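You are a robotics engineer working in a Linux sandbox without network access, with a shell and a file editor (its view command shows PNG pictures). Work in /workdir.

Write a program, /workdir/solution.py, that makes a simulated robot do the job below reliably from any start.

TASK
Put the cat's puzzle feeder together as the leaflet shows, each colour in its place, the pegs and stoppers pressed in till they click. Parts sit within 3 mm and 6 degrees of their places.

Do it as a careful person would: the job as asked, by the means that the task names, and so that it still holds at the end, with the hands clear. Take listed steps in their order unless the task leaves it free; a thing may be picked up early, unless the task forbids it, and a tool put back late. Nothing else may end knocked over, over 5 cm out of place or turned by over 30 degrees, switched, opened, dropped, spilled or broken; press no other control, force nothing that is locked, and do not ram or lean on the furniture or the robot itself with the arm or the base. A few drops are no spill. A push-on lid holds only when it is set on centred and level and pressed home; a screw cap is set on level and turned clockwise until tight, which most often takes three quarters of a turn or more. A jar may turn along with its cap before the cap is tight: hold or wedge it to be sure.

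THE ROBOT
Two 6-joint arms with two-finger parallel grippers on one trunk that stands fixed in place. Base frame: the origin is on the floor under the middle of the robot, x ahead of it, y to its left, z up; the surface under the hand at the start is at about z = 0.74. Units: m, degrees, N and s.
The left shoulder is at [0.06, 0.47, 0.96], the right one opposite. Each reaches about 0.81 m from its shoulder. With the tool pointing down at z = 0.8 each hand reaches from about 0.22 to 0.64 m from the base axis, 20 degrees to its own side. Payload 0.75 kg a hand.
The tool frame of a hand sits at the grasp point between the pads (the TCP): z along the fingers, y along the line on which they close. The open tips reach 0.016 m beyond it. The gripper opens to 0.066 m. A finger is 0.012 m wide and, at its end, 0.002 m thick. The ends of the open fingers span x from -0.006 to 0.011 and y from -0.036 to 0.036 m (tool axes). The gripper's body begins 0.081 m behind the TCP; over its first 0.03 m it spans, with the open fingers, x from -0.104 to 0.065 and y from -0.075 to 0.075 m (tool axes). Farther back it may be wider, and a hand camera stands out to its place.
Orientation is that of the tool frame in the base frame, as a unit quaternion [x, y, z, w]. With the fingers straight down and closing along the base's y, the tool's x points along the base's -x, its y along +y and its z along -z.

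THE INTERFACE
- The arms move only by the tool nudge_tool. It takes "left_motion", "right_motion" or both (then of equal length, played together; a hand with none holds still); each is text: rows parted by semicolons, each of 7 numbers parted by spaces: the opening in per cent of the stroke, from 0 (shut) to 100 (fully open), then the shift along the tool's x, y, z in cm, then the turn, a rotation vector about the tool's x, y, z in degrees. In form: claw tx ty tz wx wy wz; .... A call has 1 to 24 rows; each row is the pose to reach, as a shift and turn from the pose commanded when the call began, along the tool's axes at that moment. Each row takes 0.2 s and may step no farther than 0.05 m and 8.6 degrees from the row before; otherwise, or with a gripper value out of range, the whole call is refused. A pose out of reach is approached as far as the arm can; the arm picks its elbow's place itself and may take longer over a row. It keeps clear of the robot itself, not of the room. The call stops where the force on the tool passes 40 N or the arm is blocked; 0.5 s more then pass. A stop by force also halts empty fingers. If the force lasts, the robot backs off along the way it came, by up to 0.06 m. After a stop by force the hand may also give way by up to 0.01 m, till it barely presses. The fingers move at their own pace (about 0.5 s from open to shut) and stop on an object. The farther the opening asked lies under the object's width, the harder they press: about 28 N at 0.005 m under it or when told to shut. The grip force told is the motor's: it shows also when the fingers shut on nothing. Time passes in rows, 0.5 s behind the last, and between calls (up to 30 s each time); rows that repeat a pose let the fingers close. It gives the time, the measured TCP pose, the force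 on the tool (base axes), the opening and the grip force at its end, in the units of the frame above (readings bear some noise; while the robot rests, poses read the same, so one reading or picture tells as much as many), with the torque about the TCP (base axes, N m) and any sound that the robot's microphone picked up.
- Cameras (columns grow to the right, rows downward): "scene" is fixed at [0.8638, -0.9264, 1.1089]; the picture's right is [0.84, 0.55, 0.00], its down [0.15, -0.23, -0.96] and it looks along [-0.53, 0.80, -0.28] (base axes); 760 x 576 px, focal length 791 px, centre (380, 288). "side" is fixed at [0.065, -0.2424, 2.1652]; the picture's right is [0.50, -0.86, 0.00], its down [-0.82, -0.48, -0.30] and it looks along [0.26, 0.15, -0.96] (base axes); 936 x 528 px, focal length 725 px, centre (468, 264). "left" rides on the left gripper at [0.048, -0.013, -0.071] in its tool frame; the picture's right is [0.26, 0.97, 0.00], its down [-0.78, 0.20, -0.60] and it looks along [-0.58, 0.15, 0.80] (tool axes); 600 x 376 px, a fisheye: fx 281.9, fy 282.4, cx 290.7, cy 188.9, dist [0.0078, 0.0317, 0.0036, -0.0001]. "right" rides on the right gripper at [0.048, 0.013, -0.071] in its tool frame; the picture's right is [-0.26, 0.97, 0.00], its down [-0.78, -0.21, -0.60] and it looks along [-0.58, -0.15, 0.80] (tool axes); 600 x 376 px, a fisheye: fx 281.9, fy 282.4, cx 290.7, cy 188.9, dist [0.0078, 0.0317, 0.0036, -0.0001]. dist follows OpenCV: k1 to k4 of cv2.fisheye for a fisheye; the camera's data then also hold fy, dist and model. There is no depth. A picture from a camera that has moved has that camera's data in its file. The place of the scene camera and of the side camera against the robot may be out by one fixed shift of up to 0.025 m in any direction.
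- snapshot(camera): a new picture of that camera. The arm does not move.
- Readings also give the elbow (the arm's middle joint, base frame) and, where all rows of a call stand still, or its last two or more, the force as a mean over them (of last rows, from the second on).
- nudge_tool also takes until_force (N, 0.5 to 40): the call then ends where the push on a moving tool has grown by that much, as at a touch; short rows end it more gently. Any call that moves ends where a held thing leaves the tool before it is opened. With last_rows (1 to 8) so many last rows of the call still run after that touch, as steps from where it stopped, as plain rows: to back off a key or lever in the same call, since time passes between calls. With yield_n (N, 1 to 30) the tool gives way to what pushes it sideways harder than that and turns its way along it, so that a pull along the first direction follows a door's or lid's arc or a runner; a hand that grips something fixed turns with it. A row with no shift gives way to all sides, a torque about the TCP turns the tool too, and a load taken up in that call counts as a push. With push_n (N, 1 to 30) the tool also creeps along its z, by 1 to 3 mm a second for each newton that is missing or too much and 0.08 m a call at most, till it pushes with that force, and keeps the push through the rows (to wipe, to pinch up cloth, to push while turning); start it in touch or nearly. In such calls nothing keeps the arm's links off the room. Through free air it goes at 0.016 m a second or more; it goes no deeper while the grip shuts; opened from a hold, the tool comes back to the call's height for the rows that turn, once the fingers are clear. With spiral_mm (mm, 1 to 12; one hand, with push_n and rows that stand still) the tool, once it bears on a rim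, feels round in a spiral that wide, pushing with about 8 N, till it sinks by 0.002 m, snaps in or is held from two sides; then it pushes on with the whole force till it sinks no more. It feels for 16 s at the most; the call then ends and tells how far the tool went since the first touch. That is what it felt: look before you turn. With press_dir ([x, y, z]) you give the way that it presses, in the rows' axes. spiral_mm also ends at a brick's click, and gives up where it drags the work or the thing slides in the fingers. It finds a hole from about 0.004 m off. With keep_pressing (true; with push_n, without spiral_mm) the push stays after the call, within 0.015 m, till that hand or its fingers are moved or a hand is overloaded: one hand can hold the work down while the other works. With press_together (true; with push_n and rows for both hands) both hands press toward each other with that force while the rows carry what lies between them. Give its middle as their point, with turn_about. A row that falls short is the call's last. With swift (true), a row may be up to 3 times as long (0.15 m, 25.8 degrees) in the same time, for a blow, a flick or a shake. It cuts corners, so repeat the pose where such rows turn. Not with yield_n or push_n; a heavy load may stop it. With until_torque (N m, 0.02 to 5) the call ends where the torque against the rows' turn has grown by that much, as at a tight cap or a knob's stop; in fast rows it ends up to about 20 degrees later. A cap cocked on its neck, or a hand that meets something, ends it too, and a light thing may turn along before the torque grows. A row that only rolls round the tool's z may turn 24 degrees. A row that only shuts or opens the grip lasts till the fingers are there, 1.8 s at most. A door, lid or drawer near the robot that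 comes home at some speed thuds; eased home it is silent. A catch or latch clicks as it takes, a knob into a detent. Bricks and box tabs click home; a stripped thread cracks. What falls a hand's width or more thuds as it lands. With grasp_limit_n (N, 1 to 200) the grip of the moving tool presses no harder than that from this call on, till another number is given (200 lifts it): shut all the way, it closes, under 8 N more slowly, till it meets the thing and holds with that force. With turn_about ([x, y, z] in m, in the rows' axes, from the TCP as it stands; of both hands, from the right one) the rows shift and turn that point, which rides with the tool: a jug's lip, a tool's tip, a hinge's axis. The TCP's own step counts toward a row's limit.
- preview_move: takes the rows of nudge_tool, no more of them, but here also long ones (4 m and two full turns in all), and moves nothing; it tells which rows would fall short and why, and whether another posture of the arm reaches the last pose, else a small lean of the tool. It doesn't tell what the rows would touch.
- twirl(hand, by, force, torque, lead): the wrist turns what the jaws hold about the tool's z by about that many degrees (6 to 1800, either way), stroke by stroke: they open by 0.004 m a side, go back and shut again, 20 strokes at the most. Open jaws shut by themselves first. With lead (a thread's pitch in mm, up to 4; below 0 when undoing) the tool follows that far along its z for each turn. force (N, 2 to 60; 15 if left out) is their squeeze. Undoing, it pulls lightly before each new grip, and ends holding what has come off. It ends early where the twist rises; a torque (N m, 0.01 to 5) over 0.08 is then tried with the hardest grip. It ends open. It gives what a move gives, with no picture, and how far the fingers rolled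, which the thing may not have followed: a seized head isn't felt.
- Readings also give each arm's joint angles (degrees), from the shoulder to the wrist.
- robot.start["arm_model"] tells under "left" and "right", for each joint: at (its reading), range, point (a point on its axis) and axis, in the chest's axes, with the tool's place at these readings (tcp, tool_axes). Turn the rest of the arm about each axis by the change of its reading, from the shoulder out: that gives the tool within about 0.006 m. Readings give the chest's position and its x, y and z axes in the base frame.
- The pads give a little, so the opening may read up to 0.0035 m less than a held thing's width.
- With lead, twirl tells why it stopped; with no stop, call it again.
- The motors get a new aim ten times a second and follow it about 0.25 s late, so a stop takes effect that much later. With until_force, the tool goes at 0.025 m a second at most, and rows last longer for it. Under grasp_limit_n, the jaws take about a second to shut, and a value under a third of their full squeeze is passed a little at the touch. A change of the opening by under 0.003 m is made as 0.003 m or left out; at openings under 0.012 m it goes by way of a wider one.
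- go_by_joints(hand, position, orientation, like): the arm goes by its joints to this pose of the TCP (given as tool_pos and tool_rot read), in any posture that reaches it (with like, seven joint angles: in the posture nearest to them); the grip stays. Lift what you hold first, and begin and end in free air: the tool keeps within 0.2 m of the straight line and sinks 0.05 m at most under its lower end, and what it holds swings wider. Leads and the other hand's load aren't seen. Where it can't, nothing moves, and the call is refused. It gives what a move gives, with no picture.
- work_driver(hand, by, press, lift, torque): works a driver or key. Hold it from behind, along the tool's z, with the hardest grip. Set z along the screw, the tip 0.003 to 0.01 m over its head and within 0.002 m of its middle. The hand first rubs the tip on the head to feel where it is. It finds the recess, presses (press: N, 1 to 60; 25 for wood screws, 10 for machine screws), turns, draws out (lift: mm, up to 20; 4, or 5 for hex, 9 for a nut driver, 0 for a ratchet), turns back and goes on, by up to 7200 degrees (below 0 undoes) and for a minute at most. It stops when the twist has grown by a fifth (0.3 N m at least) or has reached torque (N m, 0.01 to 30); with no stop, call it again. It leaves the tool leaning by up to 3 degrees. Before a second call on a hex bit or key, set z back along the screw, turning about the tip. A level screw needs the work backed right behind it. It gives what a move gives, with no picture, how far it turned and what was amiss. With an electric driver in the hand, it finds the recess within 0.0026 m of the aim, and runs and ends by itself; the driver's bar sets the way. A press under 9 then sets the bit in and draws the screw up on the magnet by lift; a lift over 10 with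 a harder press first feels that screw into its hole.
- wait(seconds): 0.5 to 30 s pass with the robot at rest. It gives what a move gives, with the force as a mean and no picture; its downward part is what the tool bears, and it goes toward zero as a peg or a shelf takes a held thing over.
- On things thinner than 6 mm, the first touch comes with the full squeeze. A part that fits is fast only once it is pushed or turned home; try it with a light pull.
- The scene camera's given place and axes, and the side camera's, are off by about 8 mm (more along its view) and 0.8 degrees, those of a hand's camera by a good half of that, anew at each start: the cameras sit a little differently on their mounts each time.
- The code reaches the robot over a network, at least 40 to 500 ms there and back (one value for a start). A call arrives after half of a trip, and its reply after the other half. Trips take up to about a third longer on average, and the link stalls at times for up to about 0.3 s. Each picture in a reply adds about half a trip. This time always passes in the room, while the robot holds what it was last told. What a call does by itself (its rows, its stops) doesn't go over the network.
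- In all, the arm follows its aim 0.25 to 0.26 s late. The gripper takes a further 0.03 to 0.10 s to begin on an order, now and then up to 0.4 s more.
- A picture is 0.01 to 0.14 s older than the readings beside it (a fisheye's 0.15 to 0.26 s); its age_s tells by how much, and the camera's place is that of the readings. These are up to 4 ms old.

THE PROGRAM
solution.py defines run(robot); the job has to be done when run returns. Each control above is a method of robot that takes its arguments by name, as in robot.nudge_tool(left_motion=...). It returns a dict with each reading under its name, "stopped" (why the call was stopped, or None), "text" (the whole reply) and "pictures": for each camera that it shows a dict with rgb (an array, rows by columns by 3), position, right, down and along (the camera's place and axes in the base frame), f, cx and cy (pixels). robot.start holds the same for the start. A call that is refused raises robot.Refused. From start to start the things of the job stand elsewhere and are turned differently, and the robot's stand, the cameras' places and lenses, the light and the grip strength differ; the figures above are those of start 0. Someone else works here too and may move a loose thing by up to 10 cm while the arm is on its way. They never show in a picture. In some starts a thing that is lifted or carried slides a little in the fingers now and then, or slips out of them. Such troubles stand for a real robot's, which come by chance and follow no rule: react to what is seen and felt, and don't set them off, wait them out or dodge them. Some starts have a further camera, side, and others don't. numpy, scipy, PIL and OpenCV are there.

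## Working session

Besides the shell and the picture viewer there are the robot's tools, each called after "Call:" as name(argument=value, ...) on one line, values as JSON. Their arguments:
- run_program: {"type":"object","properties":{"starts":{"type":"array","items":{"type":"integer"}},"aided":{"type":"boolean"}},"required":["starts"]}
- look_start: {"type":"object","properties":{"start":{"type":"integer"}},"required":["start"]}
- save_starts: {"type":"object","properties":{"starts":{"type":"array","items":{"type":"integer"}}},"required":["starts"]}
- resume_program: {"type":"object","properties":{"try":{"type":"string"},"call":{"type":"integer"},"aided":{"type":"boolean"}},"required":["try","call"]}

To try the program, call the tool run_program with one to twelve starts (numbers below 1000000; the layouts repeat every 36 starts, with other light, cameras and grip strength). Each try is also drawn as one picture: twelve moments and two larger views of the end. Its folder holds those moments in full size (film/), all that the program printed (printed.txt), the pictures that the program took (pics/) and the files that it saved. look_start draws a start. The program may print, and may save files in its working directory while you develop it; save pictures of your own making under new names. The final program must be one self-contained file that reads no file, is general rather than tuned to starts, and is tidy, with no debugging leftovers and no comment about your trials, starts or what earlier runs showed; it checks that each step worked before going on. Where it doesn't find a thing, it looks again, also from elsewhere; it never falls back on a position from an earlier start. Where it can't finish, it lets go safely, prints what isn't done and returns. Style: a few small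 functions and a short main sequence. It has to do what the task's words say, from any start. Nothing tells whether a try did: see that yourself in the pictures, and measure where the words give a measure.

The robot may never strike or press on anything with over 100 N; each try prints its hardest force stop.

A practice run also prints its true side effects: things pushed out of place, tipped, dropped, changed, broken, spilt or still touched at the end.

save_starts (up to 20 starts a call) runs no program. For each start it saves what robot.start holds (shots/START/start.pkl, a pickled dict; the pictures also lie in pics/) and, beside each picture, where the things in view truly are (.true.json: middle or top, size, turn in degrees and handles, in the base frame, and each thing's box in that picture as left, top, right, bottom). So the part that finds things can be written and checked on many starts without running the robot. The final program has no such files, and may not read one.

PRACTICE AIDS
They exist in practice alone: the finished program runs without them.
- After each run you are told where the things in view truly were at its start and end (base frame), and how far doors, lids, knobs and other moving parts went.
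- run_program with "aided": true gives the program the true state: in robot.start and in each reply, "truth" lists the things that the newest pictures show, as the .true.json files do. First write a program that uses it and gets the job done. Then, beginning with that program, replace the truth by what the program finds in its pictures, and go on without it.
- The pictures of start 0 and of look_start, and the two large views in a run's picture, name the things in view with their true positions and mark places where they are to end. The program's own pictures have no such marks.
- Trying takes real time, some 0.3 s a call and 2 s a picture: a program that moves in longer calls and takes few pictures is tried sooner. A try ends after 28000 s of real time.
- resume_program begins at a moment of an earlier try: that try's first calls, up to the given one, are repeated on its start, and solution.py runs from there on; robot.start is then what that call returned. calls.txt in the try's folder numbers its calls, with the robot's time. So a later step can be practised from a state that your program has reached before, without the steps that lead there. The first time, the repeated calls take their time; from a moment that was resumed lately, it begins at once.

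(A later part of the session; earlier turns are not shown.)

```bash
cd /workdir; cat src/p4_arm.py src/p5_plan.py
```

```text
# ---------------------------------------------------------------- calibration and motion

class Rig:
    """A Kalman filter over the base's x, y and yaw on the mat and over four errors of each arm, six numbers each:
    those of its stand, of its joints and of its tool, and a passing one that fades as the posture changes."""
    PASSING = np.repeat([0.0012, 0.004], 3)

    def __init__(self):
        self.robot, self.state, self.postures = inv(flat_pose(0.45, 0, -np.pi / 2, MAT_HEIGHT)), np.zeros(51), {}
        self.spread = self.noise(0, [0.03, 0.03, 0.008, 0.008, 0.008, 0.01], [0.08, 0.02, 0.02, 0.08, 0.08, 0.08], np.repeat([0.002, 0.01], 3))

    @staticmethod
    def noise(base, stand=0, joints=0, tool=0):
        arm = [np.broadcast_to(sigma, 6) for sigma in (stand, joints, tool, 0)]
        return np.diag(np.concatenate([base * np.array([1, 1, 5]), *arm, *arm]) ** 2)

    @staticmethod
    def errors(side, state):
        return np.split(state[..., 3:27] if side > 0 else state[..., 27:], 4, -1)

    @property
    def base(self):
        return flat_pose(*self.state[:3])

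    def tool(self, side, q, x=0):
        """The tool's true pose at these joint readings."""
        stand, joints, tool, passing = self.errors(side, self.state + x)
        return self.robot @ twist(stand) @ links(side, q + joints)[1] @ twist(tool + passing)

    def joints(self, side, T):
        """The joint readings at which the tool truly stands at this pose."""
        stand, joints, tool, passing = self.errors(side, self.state)
        return solve_arm(side, inv(self.robot @ twist(stand)) @ T @ inv(twist(tool + passing))) - joints

    def camera(self, view):
        """The view's pose as the filter has it, and how that and the base's pose change with the state."""
        poses = self.tool(view.arm.side, view.q, 1e-6 * np.eye(52, 51, -1)) @ view.arm.mount
        return poses[0], np.vstack([untwist(inv(poses[0]) @ poses[1:]).T / 1e-6, np.eye(3, 51)])

    def jolt(self, base, mat=0):
        """Allows for the base and the mat to have moved by about so much."""
        self.spread = self.spread + self.noise(base, mat * np.array([1, 1, 0, 0, 0, 2]))

    def fade(self, side, q):
        kept, which = np.ones(51), self.errors(side, np.arange(51))[3]
        kept[which] = 0.98 * np.exp(-norm(q - self.postures.get(side, np.inf)) / (40 * DEG))
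        self.state, self.spread, self.postures[side] = kept * self.state, np.outer(kept, kept) * self.spread, q
        self.spread[which, which] += (1 - kept[which] ** 2) * self.PASSING ** 2
        self.jolt(3e-5, 3e-5)

    def gain(self, slopes):
        return np.linalg.solve(slopes @ self.spread @ slopes.T, slopes @ self.spread).T

    def adopt(self, view, base):
        """Takes over the poses that were found for the view and the base."""
        self.state[:3] = planar(base)
        self.fade(view.arm.side, view.q)
        for _ in range(5):
            camera, slopes = self.camera(view)
            self.state = self.state + self.gain(slopes)[:, :6] @ untwist(inv(camera) @ view.pose)

    def register(self, view, blockers):
        """Fits the mat and the base in the view and sets its pose. Returns whether both are where expected, as far as it can tell."""
        def frames(x):
            camera = inv(view.pose @ twist(x[:, :6]))
            return np.stack([camera @ shift(x[:, 9:]), camera @ flat_pose(*(self.state[:3] + x[:, 6:9]).T)], 1)

        def attempt(spread, wider, blurs):
            prior = block_diag(slopes @ spread @ slopes.T, np.eye(3) * 4e-4 ** 2)
            return fit(frames, targets, wider * prior, blurs, gap=0.016, trust=1 / wider), spread

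        self.fade(view.arm.side, view.q)
        view.pose, slopes = self.camera(view)
        targets = [(view, MAT, np.vstack([blockers, BASE.bounds(self.base)]) @ view.pose), (view, BASE, blockers @ view.pose)]
        found, spread = attempt(self.spread, 1, ())
        for moved, least in ((0, 0.5), (0.004, 0.75)):
            if (found.hits < 0.75 * found.counts - 5).any():
                again, doubt = attempt(self.spread + self.noise(moved, [moved / 2] * 2 + [0] * 3 + [moved]), 3, (7, 5, 3.5, 2.5, 1.5))
                if again.share > max(least, found.share + 20 / (found.counts.sum() + 5)):
                    found, spread = again, doubt
        grazing = outside(BASE.bounds(self.base)[:, :12], view.pose[None, :3, 3])[0, 0] > 1.2 * view.pose[2, 3]
        if (found.hits < 0.45 * found.counts - 12)[:1 if grazing else 2].any():
            return False
        self.spread = spread
        gain = self.gain(slopes)
        rest = np.eye(51) - gain @ slopes
        self.state, self.spread = self.state + gain @ found.x[:9], rest @ spread @ rest.T + gain @ found.spread[:9, :9] @ gain.T
        view.pose = self.camera(view)[0]
        return True


class Link:
    """The robot's controls, with the newest readings and whether the last catch that was heard took hold."""

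    def __init__(self, robot):
        self.robot, self.readings, self.latched = robot, robot.start, False

    def __call__(self, control, **arguments):
        try:
            reply = getattr(self.robot, control)(**arguments)
        except self.robot.Refused as refusal:
            raise Trouble(str(refusal))
        self.readings = {**self.readings, **reply}
        for sound in re.findall(r"\b(snap|click|pop)\b", " ".join(re.findall("heard:.*", reply["text"]))):
            self.latched = sound != "pop"
        return reply


class Arm:
    """One arm. Its joints stick and sag, so each order leads its aim by the lag that is to be expected."""
    STIFFNESS = np.array([120, 265, 280, 58, 100, 20])
    STILL = np.radians([0.04, 0.08, 0.08, 0.05, 0.05, 0.1])

    def __init__(self, link, rig, side):
        self.link, self.rig, self.side, self.name = link, rig, side, "left" if side > 0 else "right"
        self.mount, self.gains, self.opening, self.bias = MOUNTS[side], np.ones(3), STROKE, np.zeros((2, 6))
        self.held = self.grip = self.first_grip = self.order = None

    @property
    def q(self):
        turn = Rotation.from_quat(self.link.readings[self.name + "_tool_rot"]).as_matrix()
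        return solve_arm(self.side, pose(turn, self.link.readings[self.name + "_tool_pos"]))

    @property
    def width(self):
        return self.link.readings[self.name + "_grip_width"]

    def tool(self, q=None):
        return self.rig.tool(self.side, self.q if q is None else q)

    def joints(self, tool):
        return self.rig.joints(self.side, tool)

    def hulls(self):
        return hand_hulls(self.tool(), self.width)

    def order_for(self, q, way=0):
        """The order that brings the joints to q when they come along this way."""
        reach = 0.306 * np.sin(q[1] + 0.2) + 0.3 * np.sin(q[1] + q[2])
        falling, rising = self.bias + np.radians([[0.28, 3.8 * reach, 0.9, 0.1, 0.12, 0.3], [-0.28, 0.85 * reach, 0.1, -0.12, -0.06, -0.26]])
        return q - (rising + falling + (rising - falling) * np.clip(way / self.STILL, -1, 1)) / 2

    def jump(self, order):
        """Gives the joints one order, which lands more exactly than rows do, and lets the arm come to rest."""
        T = links(self.side, order)[1]
        reply = self.link("go_by_joints", hand=self.name, position=T[:3, 3].tolist(),
                          orientation=Rotation.from_matrix(T[:3, :3]).as_quat().tolist(), like=np.insert(order / DEG, 2, 0).tolist())
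        self.order = order
        self.link("wait", seconds=0.5)
        return reply["stopped"]

    def go(self, order):
        """Jumps to the order or, where that is refused, as it is near the other hand, goes there by rows."""
        try:
            stopped = self.jump(order)
        except Trouble:
            stopped = self.send([order] * 2)
        self.unless(stopped)

    def anchor(self):
        """Gives the arm a known order for where it stands, since rows count from the last order."""
        self.order = self.order_for(self.q)
        with suppress(Trouble):
            self.jump(self.order)

    def unless(self, stopped):
        if stopped:
            self.anchor()
            raise Trouble(stopped)

    def nudge(self, openings, rows, **options):
        rows = np.c_[np.clip(100 * openings / STROKE, 0, 100), rows * np.repeat([100, 1 / DEG], 3)]
        text = ";".join(" ".join(f"{v:.4f}" for v in row) for row in rows)
        return self.link("nudge_tool", **{self.name + "_motion": text}, **options)["stopped"]

    def send(self, orders, opening=None):
        """Plays joint orders as rows, adding rows where a step is too long. The opening changes half way."""
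        before, self.opening, path = self.opening, self.opening if opening is None else opening, [self.order]
        for order in orders:
            poses = links(self.side, np.linspace(path[-1], order, 9))[1]
            steps = untwist(inv(poses[:-1]) @ poses[1:]) * 8
            rows = 1 + int(max(norm(steps[:, :3]).max() / 0.044, norm(steps[:, 3:]).max() / (7.8 * DEG)))
            path += list(np.linspace(path[-1], order, rows + 1)[1:])
        path, openings = np.array(path), np.where(np.arange(len(path)) < 0.4 * (len(path) - 2), before, self.opening)
        for some in np.array_split(np.arange(1, len(path)), 1 + (len(path) - 2) // 24):
            stopped = self.nudge(openings[some], untwist(inv(links(self.side, self.order)[1]) @ links(self.side, path[some])[1]))
            self.order = path[some[-1]]
            self.unless(stopped or abs(self.q - self.order).max() > 8 * DEG and "the arm fell short")

    def follow(self, path, opening=None):
        """Moves through joint readings, after taking up the joints' play."""
        path = [self.q, *path]
        ways = np.diff(path, axis=0)
        orders = [self.order_for(q, way) for q, way in zip(path, [ways[0], *ways])]
        self.send(orders + orders[-1:], opening)

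    def glide(self, tool):
        """Moves the tool in a straight line."""
        start = self.tool()
        self.follow(self.near(self.joints(start @ twist(np.linspace(0, 1, 4)[1:, None] * untwist(inv(start) @ tool)))))

    def near(self, q):
        if abs(q - self.q).max() > 60 * DEG:
            raise Trouble("the arm can't go straight there")
        return q

    def step(self, tool, push=0, at=TIP):
        """A short move to a pose, at which a point of the tool is to push straight down with that force."""
        q = self.near(self.joints(tool))
        heights = carry(self.tool(q + 1e-6 * np.eye(7, 6, -1)), at[None])[:, 0, 2]
        q = q - (heights[1:] - heights[0]) / 1e-6 * push / self.STIFFNESS
        self.go(self.order_for(q, q - self.q))

    def creep(self, tool):
        """A short move in free air, which teaches the lags."""
        way = self.joints(tool) - self.q
        self.step(tool)
        error = np.clip(self.q - self.joints(tool), -0.4 * DEG, 0.4 * DEG) * [way < -2 * self.STILL, way > 2 * self.STILL]
        self.bias = np.clip(self.bias + [0.25, 0.25, 0.15, 0.1, 0.1, 0.1] * error, -0.6 * DEG, 0.6 * DEG)

    def seek(self):
        """Feels round for the hole under the held part."""
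        here, below = links(self.side, self.joints(shift([0 * Z, -0.01 * Z]) @ self.tool()))[1]
        way = unit((below - here)[:3, 3] @ links(self.side, self.order)[1][:3, :3])
        self.nudge(np.full(2, self.opening), np.zeros((2, 6)), push_n=4, spiral_mm=4, press_dir=way.tolist())
        self.anchor()

    def squeeze(self, opening):
        self.send([self.order] * 3, opening)

    def let_go(self, opening):
        self.held = None
        self.squeeze(opening)
        self.glide(self.tool() @ shift(-BACK * Z))


# ---------------------------------------------------------------- parts and grasps

@dataclass(eq=False)
class Kind:
    """A kind of part, which may look like any of its paints. Its goals lie in the base's frame, its racks in the mat's.
    It rests with one of ups upward, or one of falls after a drop. It goes into its hole by entry, and has found it once in by lead."""
    name: str
    shape: Shape
    paints: list
    turns: np.ndarray
    ups: list
    grasps: list
    goals: list
    entry: float
    racks: list = field(default_factory=list)
    clicks: bool = False
    lead: float = 0.003
    falls: list = field(default_factory=list)


@dataclass(eq=False)
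class Part:
    """A part that was found. It counts as seen with a score of least or more; barred lists where the tips couldn't get to it."""
    kind: Kind
    pose: np.ndarray
    goal: object = None
    score: float = 0.0
    least: float = 1.0
    fittings: int = 0
    barred: list = field(default_factory=list)

    @property
    def centre(self):
        return carry(self.pose, self.kind.shape.middle[None])[0]


@dataclass(eq=False)
class Grasp:
    """The tool's pose in the part's frame. The risk counts only when the part is fitted; a rough grasp never fits it."""
    pose: np.ndarray
    width: float
    cost: float = 0.0
    risk: float = 0.0

    @property
    def rough(self):
        return self.risk == np.inf


def pinches(width, depth, leans, *points, turn=np.eye(4), risk=0):
    """Grasps that close along the turned y axis, with the tips depth past a point (y, z, cost)."""
    return [Grasp(shift((0, y, z)) @ turn @ aim((0, 0, 0), 0, lean) @ shift(depth * Z - TIP), width, cost, risk)
            for y, z, cost in points for lean in leans]


def places(spots, z):
    return [shift((*spot, z)) for spot in spots]


ROUND, HALF = spin(2, np.arange(0, 360, 15) * DEG), spin(2, np.array([0, np.pi]))
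UP, DOWN, X_UP, Y_UP, ACROSS = np.eye(4), spin(0, np.pi), spin(1, -np.pi / 2), spin(0, np.pi / 2), spin(2, np.pi / 2)
STEEP, SIDEWAYS, BELOW = np.arange(-60, 61, 10), np.array([-120, -105, -90, -75, 75, 90, 105, 120]), np.array([-150, 150, 180])
SLANT = np.r_[STEEP, -55, -45, 45, 55, SIDEWAYS]
KIT = [
    Kind("post", POST, [Paint(50, 0.06, 0.27, bright=85)], HALF, [X_UP, Y_UP],
         pinches(0.022, 0.003, SLANT, (0, 0.04, 0), (0, 0.054, 0.2), (0, 0.07, 0.8)) + pinches(0.022, 0.003, SIDEWAYS, (0, 0.025, 0.4))
         + pinches(0.014, 0.004, SLANT, (0, 0.045, 0.1), turn=ACROSS),
         places(POST_HOLES, 0.008), 0.014, places([(-0.365, 0.025), (-0.305, 0.025)], 0), falls=[UP, DOWN]),
    Kind("drum", DRUM, [Paint(-63, 0.06)], np.vstack([ROUND, DOWN @ ROUND]), [X_UP],
         pinches(0.038, 0.008, np.arange(40, 141, 10), (0, 0, 0), (0, 0.022, 0.6), (0, -0.022, 0.6)),
         [shift((-0.075, 0.06, 0.072)) @ X_UP], 0.023),
    Kind("stopper", STOPPER, [Paint(-30, -0.004, 0.04, 0, 100, 1.1, 0.007, 0.06), Paint(25, -0.035, 0.11, 0, 90, 0.85)],
         HALF, [X_UP, Y_UP, DOWN],
         pinches(0.0214, 0.001, np.r_[SLANT, BELOW], (0, 0.007, 0))
         + pinches(0.0136, 0.001, np.r_[SLANT, BELOW], (0, 0.007, 0), turn=ACROSS, risk=3)
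         + pinches(0.0128, 0.001, np.r_[SIDEWAYS, BELOW], (0, -0.008, 0.5), turn=ACROSS)
         + pinches(0.026, 0.001, np.arange(-90, 90, 10), (0, -0.001, 0.8), turn=Y_UP),
         places(POST_HOLES, 0.093), 0.014, clicks=True, falls=[UP]),
    Kind("tall peg", TALL, [Paint(152, 0.08)], ROUND, [X_UP],
         pinches(0.018, 0.004, SLANT, (0, 0.034, 0)) + pinches(0.018, 0.004, SIDEWAYS, (0, 0.012, 0.2)),
         places(TALL_HOLES, DECK), 0.013, places(PEG_RACK, 0.014), True, 0.001),
    Kind("short peg", SHORT, [Paint(52, 0.27, dark=85)], ROUND, [X_UP],
         pinches(0.018, 0.004, SLANT, (0, 0.018, 0)) + pinches(0.018, 0.004, SIDEWAYS, (0, 0.005, 0.3))
         + pinches(0.0096, 0.003, SIDEWAYS, (0, -0.008, 0.8)),
         places(SHORT_HOLES, DECK), 0.013, places(PEG_RACK, 0.014), True, 0.001),
    Kind("fence", FENCE, [Paint(213, 0.1)], HALF, [X_UP],
         pinches(0.006, 0.004, np.r_[-60:61:5, SIDEWAYS], (0, 0.025, 0), (0.02, 0.024, 0.6), (-0.02, 0.024, 0.6),
                 (0.028, 0.029, 1.2), (-0.028, 0.029, 1.2), turn=ACROSS)
         + pinches(0.04, 0.0015, (-20, 0, 20), (0, 0.02, 1), turn=X_UP @ ACROSS),
         places(FENCE_SLOTS, 0.008), 0.014, places([(u, -0.085) for u in (0.244, 0.29, 0.336)], 0), falls=[UP, DOWN, Y_UP]),
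    Kind("well", WELL, [Paint(50, -0.025, 0.08, dark=70)], ROUND, [UP, spin(0, 0.6), X_UP, DOWN],
         pinches(0.044, 0.002, SLANT, (0, 0.022, 0)) + pinches(0.044, 0.002, np.r_[SIDEWAYS, BELOW], (0, 0.008, 0.3)),
         places(RECESSES, 0.008), 0.014),
    *[Kind(name + " cover", COVER, [Paint(hue, dull)], ROUND, [UP, spin(0, 0.6), spin(0, 2.3)],
           pinches(0.0154, 0.002, STEEP, (0, 0.02, 0)) + pinches(0.048, 0.003, np.r_[SIDEWAYS, BELOW], (0, 0.009, 0.8)),
           places([spot], 0.031), 0.007, falls=[DOWN])
      for name, hue, dull, spot in zip(("red", "yellow", "blue"), (31, 80, 252), (0.16, 0.17, 0.1), RECESSES)]]


def rests(kind, ups):
    """The ways in which a kind may lie with one of ups upward, flat or leaning, without those that look alike."""
    leans = twist(np.c_[np.zeros((5, 3)), [0, 0.4, -0.4, 0, 0], [0, 0, 0, 0.4, -0.4], np.zeros(5)])
    poses = (ROUND[:, None, None] @ leans[:, None] @ np.array(ups)).reshape(-1, 4, 4)
    sides = (poses[:, None] @ kind.turns)[..., :3, 0]
    looks = np.c_[poses[:, :3, 2], np.einsum("nki,nkj->nij", sides, sides).reshape(-1, 9) / len(kind.turns)]
    return poses[np.unique((looks * 9.7).round(), axis=0, return_index=True)[1]]


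BULK = [grid([-0.012, 0.012], np.linspace(-0.06, 0.06, 7), [-0.097], [0.02]), grid([-0.089, -0.066, -0.04], [-0.012, 0.012], [-0.1, -0.122], [0.021]),
        grid([0.048], [-0.014, 0.014], [-0.083, -0.1], [0.022]), grid([0], [0], [-0.145, -0.2], [0.045])]
BACK, LIFT = 0.05, 0.04


def hand(opening):
    """Groups of spheres (x, y, z, radius) that cover the hand, tips first, with more room the farther they lie from the tips."""
    tip = np.array([(x, y, 0.0155, 0) for y in (0, 0.0023) for x in (-0.0013, 0.0036, 0.0084)])
    root = np.array([(x, y, -0.05, 0.002) for x, y in ((-0.025, 0.0085), (0, 0.0085), (0.0215, 0.0085),
                                                       (-0.025, 0.0185), (0, 0.027), (0.0215, 0.031))])
    slices = [np.vstack(some) for some in np.split(np.array([tip + t * (root - tip) for t in np.linspace(0, 1, 12) ** 1.4]), 4)]
    finger = [group + [0, opening / 2, 0, 0] for group in (*slices, grid([-0.015, 0.018], [0.018], [-0.056, -0.074], [0.015]))]
    return [group * [1, side, 1, 1] for group in finger for side in (1, -1)] + BULK


def swept(width, opening):
    """Spheres for the hand as it comes in with that opening and shuts to that width, with nothing else deep in its jaws."""
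    jaws = grid([-0.016, 0, 0.016], [0], [-0.034, -0.048], [0.005])
    return np.vstack(hand(opening) + hand(width)[:10] + [jaws] + [group - [0, 0, BACK, 0.004] for group in BULK])


def hand_hulls(tool, opening):
    return np.array([np.c_[Shape.SIDES, -(group[:, :3] @ Shape.SIDES.T + group[:, 3:]).max(0)] for group in hand(opening)]) @ inv(tool)


def gaps(tools, spheres, hulls):
    """The gap between the spheres, carried by each tool pose, and each convex body: (poses, bodies)."""
    points, radius = carry(tools, spheres[:, :3]).astype(np.float32), spheres[:, 3].astype(np.float32)
    out = np.ones((len(tools), len(hulls)))
    for i in np.flatnonzero((outside(hulls, tools[:, :3, 3] - 0.08 * tools[:, :3, 2]) < 0.2).any(1)):
        out[:, i] = (outside(hulls[i].astype(np.float32), points.reshape(-1, 3)).reshape(len(tools), -1) - radius).min(1)
    return out


def crowding(gap, scale=0.003):
    return np.where(gap.min(-1) > -scale, np.exp(-np.maximum(gap, -scale) / scale).sum(-1), np.inf)


def body_gap(q):
    """The gap between the back of a hand and the robot's bench or that arm's foot."""
    spheres = np.vstack(BULK)
    x, y, z = np.moveaxis(carry(links(1, q)[1], spheres[:, :3]), -1, 0)
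    return (np.minimum(np.maximum(x - 0.17, z - 0.835), np.maximum(np.hypot(x - 0.06, y - 0.47) - 0.1, z - 0.92)) - spheres[:, 3]).min(-1)


def strain(q, spare=3.5):
    """What joint angles cost: nothing in the middle of their ranges, too much beyond them or at the robot's body.
    The shoulder keeps so many degrees to spare, which it needs in order to press."""
    room = np.minimum(q - LIMITS[0], LIMITS[1] - q - np.radians([0, spare, 0, 0, 0, 0])) / np.radians([5, 5, 15, 20, 10, 8])
    room = np.concatenate([room, (body_gap(q)[..., None] - 0.008) / 0.02], -1)
    return np.where(room.min(-1) > 0, np.exp(-np.maximum(room, 0)).sum(-1), np.inf)


SLACKS = [(0.016, 0), (0.008, 0.5), (0.004, 2)]


def stances(arm, kind, T, grasps, hulls, pressing):
    """For each grasp of a part at T, the best of its like ways: the cost, the tool's pose and the opening."""
    tools = T @ kind.turns @ np.array([grasp.pose for grasp in grasps])[:, None]
    cost = ((np.arccos(np.clip(-tools[..., 2, 2], -1, 1)) / (70 * DEG)) ** 2 + 4 * tools[..., 2, 1] ** 2
            + np.where((tools[..., 2, 2] < -0.1) & (abs(tools[..., 2, 1]) < 0.65), 0, np.inf))
    ok = np.isfinite(cost)
    q = arm.joints(np.array([tools[ok], tools[ok] @ shift(-BACK * Z), shift(LIFT * Z) @ tools[ok]]))
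    cost[ok] += strain(q, 3.5 * pressing).max(0) + np.where(abs(q - q[0]).max((0, 2)) < 40 * DEG, 0, np.inf)
    widths = np.array([grasp.width for grasp in grasps])
    crowd, opening = np.full(cost.shape, np.inf), np.zeros(cost.shape)
    for width, (slack, extra) in product(set(widths), SLACKS):
        ok = np.isfinite(cost) & (widths == width)[:, None] & (crowd > extra)
        if ok.any():
            value = 2 * crowding(gaps(tools[ok], swept(width, min(width + slack, STROKE)), hulls)) + extra
            opening[ok], crowd[ok] = np.where(value < crowd[ok], width + slack, opening[ok]), np.minimum(value, crowd[ok])
    best = np.arange(len(grasps)), np.argmin(cost + crowd, 1)
    return (cost + crowd)[best] + [grasp.cost for grasp in grasps], tools[best], np.minimum(opening[best], STROKE)
```

```bash
cd /workdir; cat src/p6_cell.py src/p7_route.py
```

```text
# ---------------------------------------------------------------- the work cell

FAINT, LIKELY, SURE = 0.3, 0.5, 0.68
SQUARE = grid(np.arange(-2, 3), np.arange(-2, 3), [0])


def odds(T):
    """Parts seldom lie upside down."""
    return 0.8 if T[2, 2] < -0.5 else 1.0


def likeliest(shape, paint, poses, plane, views, masks):
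    """The few poses that best cover the paint and meet edges: one from each row at most, moved a little in the plane."""
    inner, ranked = carry(poses, shape.middle + 0.9 * (shape.samples - shape.middle)), []
    fill = painted(paint, inner.reshape(len(poses), -1, 3), views, masks).reshape(inner.shape[:3]).mean(-1)
    for i in np.argsort(-fill.max(1))[:90]:
        near, edges, count = shift(0.0015 * plane) @ poses[i, fill[i].argmax()], 0, 10
        for view, camera in ((view, inv(view.pose)) for view in views[:3]):
            outline = view.outline(shape, camera @ near[12], 0.015)
            edges, count = edges + view.match(outline, camera @ near, 1.5), count + outline[2].sum()
        T = near[edges.argmax()]
        ranked.append((edges.max() / count * np.sqrt(fill[i].max()) * odds(T) / (1 + spill(paint, shape, T, views[:2], masks)), T))
    return [T for _, T in sorted(ranked, key=lambda one: -one[0])[:4]]


class Cell:
    """The two arms and all that is known about the table."""
    GROUND = Shape(block(0, 0, 3, 3, -0.2, TABLE))

    def __init__(self, robot):
        self.link, self.rig = Link(robot), Rig()
        self.arms = [Arm(self.link, self.rig, side) for side in (-1, 1)]
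        self.parts, self.views, self.hints, self.blanks = [], [], [], []
        self.oriented, self.stray, self.leaflet, self.lost_at = False, False, None, None

    def fixtures(self):
        hulls = [self.GROUND.hulls, MAT.hulls, BASE.bounds(self.rig.base)] if self.oriented else [self.GROUND.hulls]
        return np.vstack(hulls + ([] if self.leaflet is None else [LEAFLET.bounds(self.leaflet)]))

    def things(self, *but):
        for arm in self.arms:
            if arm.held:
                arm.held.pose = arm.tool() @ arm.grip
        for part in self.parts:
            if part.goal is not None:
                part.pose = self.rig.base @ part.goal
        return np.vstack([BASE.hulls[:0]] + [part.kind.shape.bounds(part.pose) for part in self.parts if part not in but])

    def obstacles(self, *but):
        return np.vstack([self.fixtures(), self.things(*but)])

    def loose(self, kind):
        return [part for part in self.parts if part.kind is kind and part.goal is None]

    def lacks(self, kind):
        return len(kind.goals) - sum(part.kind is kind for part in self.parts)

    def snap(self, arm):
        return self.link("snapshot", camera=arm.name)["pictures"][arm.name]

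    def look(self, arm):
        view = View(self.snap(arm), arm)
        self.stray = not self.rig.register(view, np.vstack([self.things(), self.other(arm).hulls()]))
        return view

    def watch(self, arm):
        """A look before a fine move, for which the mat and the base have to be in their places."""
        view = self.look(arm)
        if self.stray:
            raise Trouble("the base or the mat has moved")
        return view

    def route(self, arm, start, end):
        """Joint readings from start to end, arched up and drawn in as far as the scene calls for."""
        def gap(q):
            return np.minimum(gaps(arm.tool(q), spheres, hulls).min(1), body_gap(q) + 0.01)

        spheres, hulls = np.vstack(hand(arm.width)), np.vstack([self.obstacles(arm.held), self.other(arm).hulls()])
        if arm.held:
            spheres = np.vstack([spheres, np.c_[carry(arm.grip, arm.held.kind.shape.samples), np.zeros(40)]])
        t, best = np.linspace(0, 1, 25)[:, None], (-np.inf, None)
        need = np.minimum(0.03, np.minimum(gap(start[None]) + 0.1 * t, gap(end[None]) + 0.1 * (1 - t)))[:, 0] - 0.004
        for rise, tuck in ((0, 0), (4, 0), (8, 0), (14, 0), (14, 12), (22, 10), (30, 25), (45, 35)):
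            arch = np.minimum(1, 6 * np.minimum(t, 1 - t)) * np.radians([0, -rise - tuck / 2, tuck, 0, 0, 0])
            path = start + np.clip(1.2 * t - 0.1 if rise else t, 0, 1) * (end - start) + arch
            room = (gap(path) - need).min()
            best = max(best, (room, path[[2, 4, 12, 20, 22, 24]] if rise else path[[12, 24]]), key=lambda one: one[0])
            if room > 0:
                break
        return list(best[1])

    def park(self, arm):
        self.travel(arm, solve_arm(arm.side, aim((0.3, 0.48 * arm.side, 1.03), 0)))

    def travel(self, arm, end, opening=None):
        arm.follow(self.route(arm, arm.q, end) + [end], opening)

    def other(self, arm):
        return self.arms[self.arms[0] is arm]

    def use(self, arm):
        """Gets the other arm out of the way."""
        other = self.other(arm)
        if links(other.side, other.q)[1][1, 3] * other.side < 0.44:
            self.park(other)

    def viewpoint(self, arm, target, distance, heading, slantwise):
        """The joint readings and their cost for a clear view of the target, from above or slantwise, toward about that heading."""
        headings, leans = grid(np.arange(0, 360, 15), np.arange(-15, 50, 10)).T
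        tools = spin(2, headings * DEG) @ spin(1, np.pi - leans * DEG)
        tools = shift(target) @ tools @ shift(-arm.mount[:3, 3] - distance * unit(np.array([-0.26, 0.04 * arm.side, 1])))
        q = arm.joints(tools)
        slant = (leans - 30) / 22 if slantwise else (leans + 10) / 45
        cost = strain(q) + slant ** 2 + (1 - np.cos((headings - heading) * DEG)) + 0.1 * norm(q - arm.q)
        cost += crowding(gaps(tools, np.vstack(hand(STROKE)), self.obstacles()) - 0.025, 0.02)
        return cost.min(), q[cost.argmin()]

    def look_at(self, target, distance, heading, slantwise=False):
        cost, q, arm = min(((*self.viewpoint(arm, target, distance, heading, slantwise), arm) for arm in self.arms if not arm.held),
                           key=lambda one: one[0])
        if np.isfinite(cost):
            self.use(arm)
            self.travel(arm, q, STROKE)
            return self.look(arm)

    def look_twice(self, target, distance, slantwise):
        """Two views from above, or two slantwise ones from both ends of the base; these count only if they match the base."""
        headings = self.rig.state[2] / DEG + np.array([0, 180]) if slantwise else (45, 135)
        views = (self.look_at(target, distance, heading, slantwise) for heading in headings)
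        return [view for view in views if view and not (slantwise and self.stray)]

    def orient(self):
        """Finds each camera's mount, the base and the mat, and with them each arm's first calibration."""
        spots = grid(np.arange(0.26, 0.64, 0.012), np.arange(-0.24, 0.2, 0.012), np.arange(0, 360, 6) * DEG)
        for arm in self.arms:
            arm.anchor()
        for arm in self.arms:
            self.use(arm)
            pictures = [self.link.robot.start["pictures"][arm.name]]
            for x, y, heading in ((0.33, 0.1, -20), (0.28, 0.05, -10), (0.42, 0.12, -15), (0.36, 0.2, -50), (0.3, 0.14, 0)):
                self.travel(arm, solve_arm(arm.side, aim((x, y * arm.side, 1.01), heading * arm.side, -6)), STROKE)
                pictures.append(self.snap(arm))
                arm.mount, match = find_mount(pictures, arm)
                guesses = self.rig.robot @ flat_pose(*spots.T, MAT_HEIGHT)
                if match > 0.8 - 0.05 * len(pictures) and self.place_view(View(pictures[-1], arm), guesses, not self.oriented):
                    break
            else:
                raise Trouble("the base was not found")
        self.find_leaflet()

    def find_base(self):
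        """Finds the base and the mat again, if a view of the whole confirms that one of them has moved."""
        spots = grid(*[np.arange(-0.13, 0.131, 0.01)] * 2, np.arange(-45, 46, 5) * DEG)
        for heading in (90, 45, 135):
            view = self.look_at(self.rig.base[:3, 3], 0.3, heading)
            if view and (not self.stray or self.place_view(view, self.rig.base @ flat_pose(*spots.T), True, 0.7) and not self.stray):
                return
        raise Trouble("the base was not found again")

    def place_view(self, view, guesses, anew, strict=1.0):
        """Calibrates the view's arm by the base; anew also finds the mat, and the base's place on it."""
        T, found = sweep(BASE, guesses, [view], np.array([0.01, 0.01, 0.015, 0.08, 0.08, 0.05]), (7, 5, 3.5, 2.5, 1.5))
        if found.share < 0.7 * strict or found.hits.sum() < 170 * strict:
            return False
        base = flat_pose(*planar(T)) if anew else self.rig.base
        view.pose = base @ inv(T) @ view.pose
        if anew:
            spots = grid(*(base[:2, 3:] + np.arange(-0.18, 0.181, 0.008)), np.arange(-12, 13, 2) * DEG)
            T, found = sweep(MAT, flat_pose(*spots.T), [view], np.array([5, 5, 1, 3, 3, 15]) * 1e-3, (5, 3.5, 2.5, 1.5))
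            if found.share < 0.6 * strict or found.hits.sum() < 120 * strict:
                return False
            back = inv(flat_pose(*planar(T)))
            view.pose, self.rig.robot, self.views = back @ view.pose, back @ self.rig.robot, []
            self.leaflet, self.oriented = None if self.leaflet is None else back @ self.leaflet, True
            base = back @ base
            self.rig.jolt(0.004, 0.005)
        self.rig.adopt(view, base)
        self.stray = not self.rig.register(view, self.things())
        self.views.append(view)
        return True

    def find_leaflet(self):
        spots = grid(np.arange(-0.35, 0.35, 0.015), np.arange(0.13, 0.36, 0.01), np.arange(-30, 31, 3) * DEG)
        self.leaflet = sweep(LEAFLET, flat_pose(*spots.T) @ LEAN, self.views, np.array([10, 4, 6, 5, 20, 20]) * 1e-3, (5, 3.5, 2.5, 1.5))[0]

    def balance(self, arm):
        """Sets the camera's white balance by the mat."""
        spots, tones = grid(np.arange(-0.41, 0.41, 0.01), np.arange(-0.165, 0.135, 0.01), [0]), []
        for view in (view for view in self.views if view.arm is arm):
            points = carry(inv(view.pose), spots)
            seen = view.sees(points, self.fixtures()[2:] @ view.pose)
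            tones.append(view.sample(view.rgb, view.project(points)[None])[0][seen])
        arm.gains = np.array([92, 104, 109]) / np.median(np.vstack(tones), 0)

    def hiding(self, *but):
        """What may hide a part, as a function of the view."""
        hulls = np.vstack([self.fixtures()[1:], self.things(*but)])
        return lambda view: hulls @ view.pose

    def unexplained(self, view):
        """The part of the picture that shows neither the fingers, the leaflet nor a known part."""
        mask, camera = view.clear.copy(), inv(view.pose)
        for shape, T in [(LEAFLET, self.leaflet)] + [(part.kind.shape, part.pose) for part in self.parts]:
            points = carry(camera @ T, shape.points)
            if points[:, 2].max() > 0:
                view.blot(mask, points[cv2.convexHull(view.project(points).astype(np.float32), returnPoints=False)[:, 0]]
                          if shape is not LEAFLET else points)
        return mask

    def best_views(self, views, point, most=4):
        local = [carry(inv(view.pose), point[None]) for view in views]
        hide = self.fixtures()[-1:]
        ranked = [(norm(p)[0] ** 2 / p[0, 2], i) for i, p in enumerate(local) if views[i].sees(p, hide @ views[i].pose)[0]]
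        return [views[i] for _, i in sorted(ranked)[:most]]

    def terrain(self):
        """The height of the fixtures' tops, as a function of points."""
        spots, hulls = grid(np.arange(-0.7, 0.7, 0.002), np.arange(-0.3, 0.4, 0.002), [0]), self.fixtures()[:-1]
        heights = np.max([np.where(outside(hull[None, :12], spots)[0] < 0, -hull[12, 3], TABLE) for hull in hulls], 0).reshape(700, 350)
        return lambda p: heights[np.clip((p[..., 0] * 500 + 350.5).astype(int), 0, 699), np.clip((p[..., 1] * 500 + 150.5).astype(int), 0, 349)]

    def guesses(self, kind, paint, spot, views, masks, ground):
        """The likeliest resting poses near a spot."""
        shape, dropped = kind.shape, any(norm((blank - spot)[:2]) < 0.1 for blank in self.blanks)
        for ups in (kind.ups, kind.falls) if dropped and kind.falls else (kind.ups,):
            poses = shift(spot + 0.17 * shape.radius * SQUARE) @ rests(kind, ups)[:, None] @ shift(-shape.middle)
            rim = carry(poses, shape.samples)
            poses[..., 2, 3] += (ground(rim) - rim[..., 2]).max(-1)
            yield from likeliest(shape, paint, poses, SQUARE, views, masks)

    def weigh(self, kind, T, views, sigma=(2, 2, 2, 100, 100, 100), blurs=(2.5, 1.5)):
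        """Fits a part's outline near T and rates it by its edges and its paint."""
        T, found = fit_pose(kind.shape, T, views, np.array(sigma) * 1e-3, shift(carry(T, kind.shape.middle[None])[0]),
                            self.hiding(), blurs=blurs, gap=0.008)
        points = carry(T, kind.shape.middle + 0.85 * (kind.shape.samples - kind.shape.middle))
        fills = [painted(paint, points[None], views, [view.clear for view in views])[0] for paint in kind.paints]
        fill = np.average(fills, 1, 1e-3 + (outside(self.fixtures(), points) > 0).all(0)).max()
        return Part(kind, T, score=found.share * fill ** 0.25 * odds(T))

    @staticmethod
    def patches(shape, paint, masks, ground):
        """The spots on the table where the views show a patch of the paint of about the shape's size, the plainest first."""
        spots = grid(np.linspace(-0.62, 0.62, 310), np.arange(-0.2, 0.38, 0.004), [0]).reshape(310, -1, 3)
        spots[..., 2] = ground(spots) + np.ptp(shape.corners, axis=0).min() / 2
        heat, blur = painted(paint, spots, masks.keys(), masks.values()), shape.radius / 0.016
        heat[(outside(MAT.hulls[1:, :12], spots.reshape(-1, 3)) < 0.004).any(0).reshape(heat.shape)] *= 0.4
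        heat = cv2.GaussianBlur(heat, (0, 0), blur) - 1.3 * cv2.GaussianBlur(heat, (0, 0), 3 * blur)
        peaks = (heat == cv2.dilate(heat, np.ones((5, 5)))) & (heat > 0.04)
        return spots[peaks][np.argsort(-heat[peaks])][:14]

    def search(self, kind, views, least=LIKELY):
        """Adds the missing parts of a kind that the views show at least so well, and notes fainter ones for a closer look."""
        missing, ground, found = self.lacks(kind), self.terrain(), []
        masks = {view: self.unexplained(view) for view in views}
        for T in self.homes(kind):
            near = self.best_views(views, carry(T, kind.shape.middle[None])[0])
            found += [self.weigh(kind, T, near, (1, 1, 1, 10, 10, 10), ())] if near else []
        for paint in kind.paints:
            for spot in self.patches(kind.shape, paint, masks, ground):
                near = self.best_views(views, spot)
                if near and sum(part.score > SURE for part in self.apart(found)) < missing:
                    found += [self.weigh(kind, T, near) for T in self.guesses(kind, paint, spot, near, [masks[view] for view in near], ground)]
        for part in found:
            part.score -= 0.05 * min(3, sum(norm(blank - part.centre) < 0.015 for blank in self.blanks))
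        found = self.apart(found)
        self.parts += [replace(part, least=least) for part in found if part.score > least][:missing]
        self.hints += [part.centre for part in found if FAINT < part.score <= least][:2 * self.lacks(kind)]

    def homes(self, kind):
        """The poses in which a kind stands in its rack or in the base."""
        return kind.racks + [self.rig.base @ goal for goal in kind.goals]

    def apart(self, found):
        """The best of the found parts that don't run into each other or into known ones."""
        kept = []
        for part in sorted(found, key=lambda one: -one.score):
            hulls = np.vstack([self.things()] + [other.kind.shape.bounds(other.pose) for other in kept])
            shape = part.kind.shape
            core = carry(part.pose, shape.middle + 0.7 * (shape.samples - shape.middle))
            if (outside(hulls, core) < 0).any(0).mean() < 0.1:
                kept.append(part)
        return kept

# ---------------------------------------------------------------- planning

BERTH, HARD = np.array([0, 0, 0, 0.0025]), 10


@dataclass
class Leg:
    """One hand's share of a move: where it takes the part and, for a hand-over, where it then holds it out."""
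    arm: Arm
    grasp: Grasp
    tool: np.ndarray
    opening: float
    offer: np.ndarray = None


@dataclass(eq=False)
class Stop:
    """A pose of a part, which it enters from that height above. rest is the cost of getting from there to the goal."""
    pose: np.ndarray
    entry: float = 0.0
    rest: float = 100.0
    goal: object = None

    def rate(self, arms, kind, grasps, hulls, only=None):
        """Works out what it costs each arm to hold the part here by each grasp."""
        self.arms, self.grasps = arms, grasps
        self.ways = {arm: stances(arm, kind, self.pose, grasps, hulls, self.entry > 0) for arm in arms if only in (None, arm)}
        self.cost = np.array([self.ways[arm][0] if arm in self.ways else np.full(len(grasps), np.inf) for arm in arms])
        if self.entry:
            self.cost += [1 + (self.pose @ grasp.pose)[2, :3] @ SIGHT for grasp in grasps]
        return self

    def leg(self, index):
        i, k = np.unravel_index(index, self.cost.shape)
        _, tools, openings = self.ways[self.arms[i]]
        return Leg(self.arms[i], self.grasps[k], tools[k], openings[k])


def clear_spots(cell, part):
    """Spots with room for the part: before each arm, between them, and on the base away from its holes."""
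    spots, base = grid(np.arange(-0.52, 0.53, 0.01), np.arange(-0.14, 0.18, 0.01), [0]), cell.rig.base
    spots[:, 2] = cell.terrain()(spots)
    on_base, rims = spots[:, 2] == DECK, np.vstack([carry(base, BASE.points), MAT.points])
    room = np.minimum(KDTree(rims[:, :2]).query(spots[:, :2])[0] + 0.008 * (spots[:, 2] <= 0),
                      outside(np.vstack([MAT.hulls[1:], cell.things(part)])[:, :12], spots).min(0))
    worth = np.minimum(room - part.kind.shape.radius, 0.05) * 5 - 9 * (room < 0.9 * part.kind.shape.radius + 0.004)
    wishes = carry(cell.rig.robot, np.array([[x, y, MAT_HEIGHT] for x, y in ((0.45, -0.4), (0.4, 0), (0.45, 0.4), (0.38, 0))]))
    return [spots[np.argmax(worth - norm(spots - wish) - 20 * (on_base != (i == 3)))] for i, wish in enumerate(wishes)]


def grounded(shape, T, low=np.inf):
    """The pose T, moved so that the shape stands over the origin and nothing, nor the height low, is under it."""
    return shift(-min(low, carry(T, shape.corners)[:, 2].min()) * Z - carry(T, shape.middle[None])[0] * [1, 1, 0]) @ T


def spare_stops(cell, part):
    """Where the part may be put down for a while: in a free rack or on a clear spot."""
    kind, things = part.kind, cell.things(part)
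    stops = [Stop(T, kind.entry) for T in kind.racks if (outside(things, carry(T, kind.shape.samples)) > 0).all()]
    for spot, up in product(clear_spots(cell, part), kind.ups[:2 if kind.turns is HALF else 1]):
        stops += [Stop(T) for T in shift(spot) @ ROUND[::24 if up is UP else 3] @ grounded(kind.shape, up)]
    return stops


def last_resorts(cell, arm):
    """Stops at which the hand can lay its part down, however that lies in the fingers."""
    hanging = grounded(arm.held.kind.shape, aim(0 * Z, 0, 15) @ arm.grip, -0.02)
    return [Stop(T, rest=200) for spot in clear_spots(cell, arm.held) for T in shift(spot) @ ROUND[::3] @ hanging]


def rough_grasps(cell, part, hulls):
    """The best few shallow or skewed grasps, which only serve to get the part out of a tight spot."""
    skews = grid([0], [0], [0, -0.0025], [-0.3, 0, 0.3], [0], [-0.35, 0, 0.35])
    grasps = [Grasp(grasp.pose @ shift(TIP) @ twist(skew) @ shift(-TIP), grasp.width + 0.006 * norm(skew), grasp.cost + 2 + 3 * norm(skew), np.inf)
              for grasp in part.kind.grasps for skew in skews]
    cost = Stop(part.pose).rate(cell.arms, part.kind, grasps, hulls).cost.min(0)
    return [grasps[i] for i in np.argsort(cost)[:12] if np.isfinite(cost[i])]


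def chart(cell, part, goal, grasps, hulls):
    """The goal and the spare stops, rated, each with its cost to the goal."""
    stops = [Stop(cell.rig.base @ goal, part.kind.entry, 0, goal)] + spare_stops(cell, part)
    for stop in stops:
        stop.rate(cell.arms, part.kind, grasps, hulls)
    stops[0].cost += [grasp.risk for grasp in grasps]
    for stop in stops[1:] * 2:
        stop.rest = min(stop.rest, 2 + min((stop.cost + after.cost).min() + after.rest for after in stops))
    return stops


def onward(stops):
    """What it costs each arm, by each grasp, to get the part to its goal by way of one of the stops."""
    return np.min([np.minimum(stop.cost + stop.rest, 30) for stop in stops], 0)


def take_over(cell, kind, T, giver, stops, hulls, planned=None):
    """The other hand's best way to take a part that is held out at T: its cost and its leg."""
    air = Stop(T).rate(cell.arms, kind, stops[0].grasps, hulls, cell.other(giver))
    total = air.cost + onward(stops) + [np.inf if grasp.rough else 5 * (planned not in (None, grasp)) for grasp in air.grasps]
    return total.min(), air.leg(total.argmin()) if np.isfinite(total).any() else None


def hand_overs(cell, kind, here, stops, hulls):
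    """Ways to pass the part to the other hand: their cost and their legs."""
    firm = np.where([grasp.rough for grasp in here.grasps], np.inf, here.cost)
    count = np.isfinite(firm).sum()
    for index in np.argsort(firm, axis=None)[:count:1 + count // 40]:
        first = here.leg(index)
        for lean, roll in product((45, 70), range(-135, 180, 45)):
            offer = cell.rig.robot @ aim((0.42, 0, MAT_HEIGHT + 0.16), -75 * first.arm.side, lean, roll)
            cost = firm.flat[index] + strain(first.arm.joints(offer)) + 3
            if np.isfinite(cost):
                both = np.vstack([hulls, hand_hulls(offer, first.grasp.width) - BERTH])
                rest, second = take_over(cell, kind, offer @ inv(first.grasp.pose), first.arm, stops, both)
                yield cost + rest, [replace(first, offer=offer), second]


def choose(cell, parts, goal, doubt):
    """The part that is easiest to bring to the goal; one that lies on the base comes first."""
    def effort(part):
        here, end = (Stop(T).rate(cell.arms, part.kind, part.kind.grasps, cell.obstacles(part)).cost for T in (part.pose, cell.rig.base @ goal))
        on_base = outside(BASE.bounds(cell.rig.base)[:, :12], part.centre[None])[0, 0] < 0
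        return min((here + end + [grasp.risk for grasp in part.kind.grasps]).min(), 6) + min(here.min(), 12) + 2 * doubt * RNG.exponential() - 50 * on_base
    return min(parts, key=effort)


def holds(cell, part, hulls, doubt=0):
    """The part's stop, rated for its own grasps and, if these are poor, for rough ones too."""
    here = Stop(part.pose).rate(cell.arms, part.kind, part.kind.grasps, hulls)
    if here.cost.min() + doubt > 4:
        here.rate(cell.arms, part.kind, part.kind.grasps + rough_grasps(cell, part, hulls), hulls)
    return here


def obstacles_at_step(cell, part):
    """What will be in the way when the part's turn comes."""
    step = KIT.index(part.kind)
    built = [kind.shape.bounds(cell.rig.base @ goal) for kind in KIT[:step] for goal in kind.goals]
    return np.vstack([cell.obstacles(*[other for other in cell.parts if other.goal is None and other.kind in KIT[:step + 1]]), *built])


def trapped(cell, part):
    """Whether the part will be hard to take when its turn comes, or much harder than now."""
    later = holds(cell, part, obstacles_at_step(cell, part)).cost.min()
    return later > HARD or later > 5 and later > holds(cell, part, cell.obstacles(part)).cost.min() + 2


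def plan(cell, part, goal, doubt, aside=False):
    """The legs of the part's next move and the stops that it may go to. With doubt, other grasps get their turn."""
    hulls = cell.obstacles(part)
    here = holds(cell, part, hulls, doubt)
    tips = np.array([carry(tools, TIP[None])[:, 0] for _, tools, _ in here.ways.values()])
    here.cost += doubt * RNG.exponential(size=here.cost.shape) + 3 * sum(norm(tips - spot) < 0.005 for spot in part.barred)
    stops = chart(cell, part, goal, here.grasps, hulls)[1 if aside else 0:]
    total = here.cost + onward(stops)
    ways = [(total.min(), [here.leg(total.argmin())])]
    if total.min() > 7:
        ways += hand_overs(cell, part.kind, here, stops, hulls)
    cost, legs = min(ways, key=lambda way: way[0])
    if np.isinf(cost):
        raise Trouble(f"no way to take the {part.kind.name}")
    return legs, stops
```

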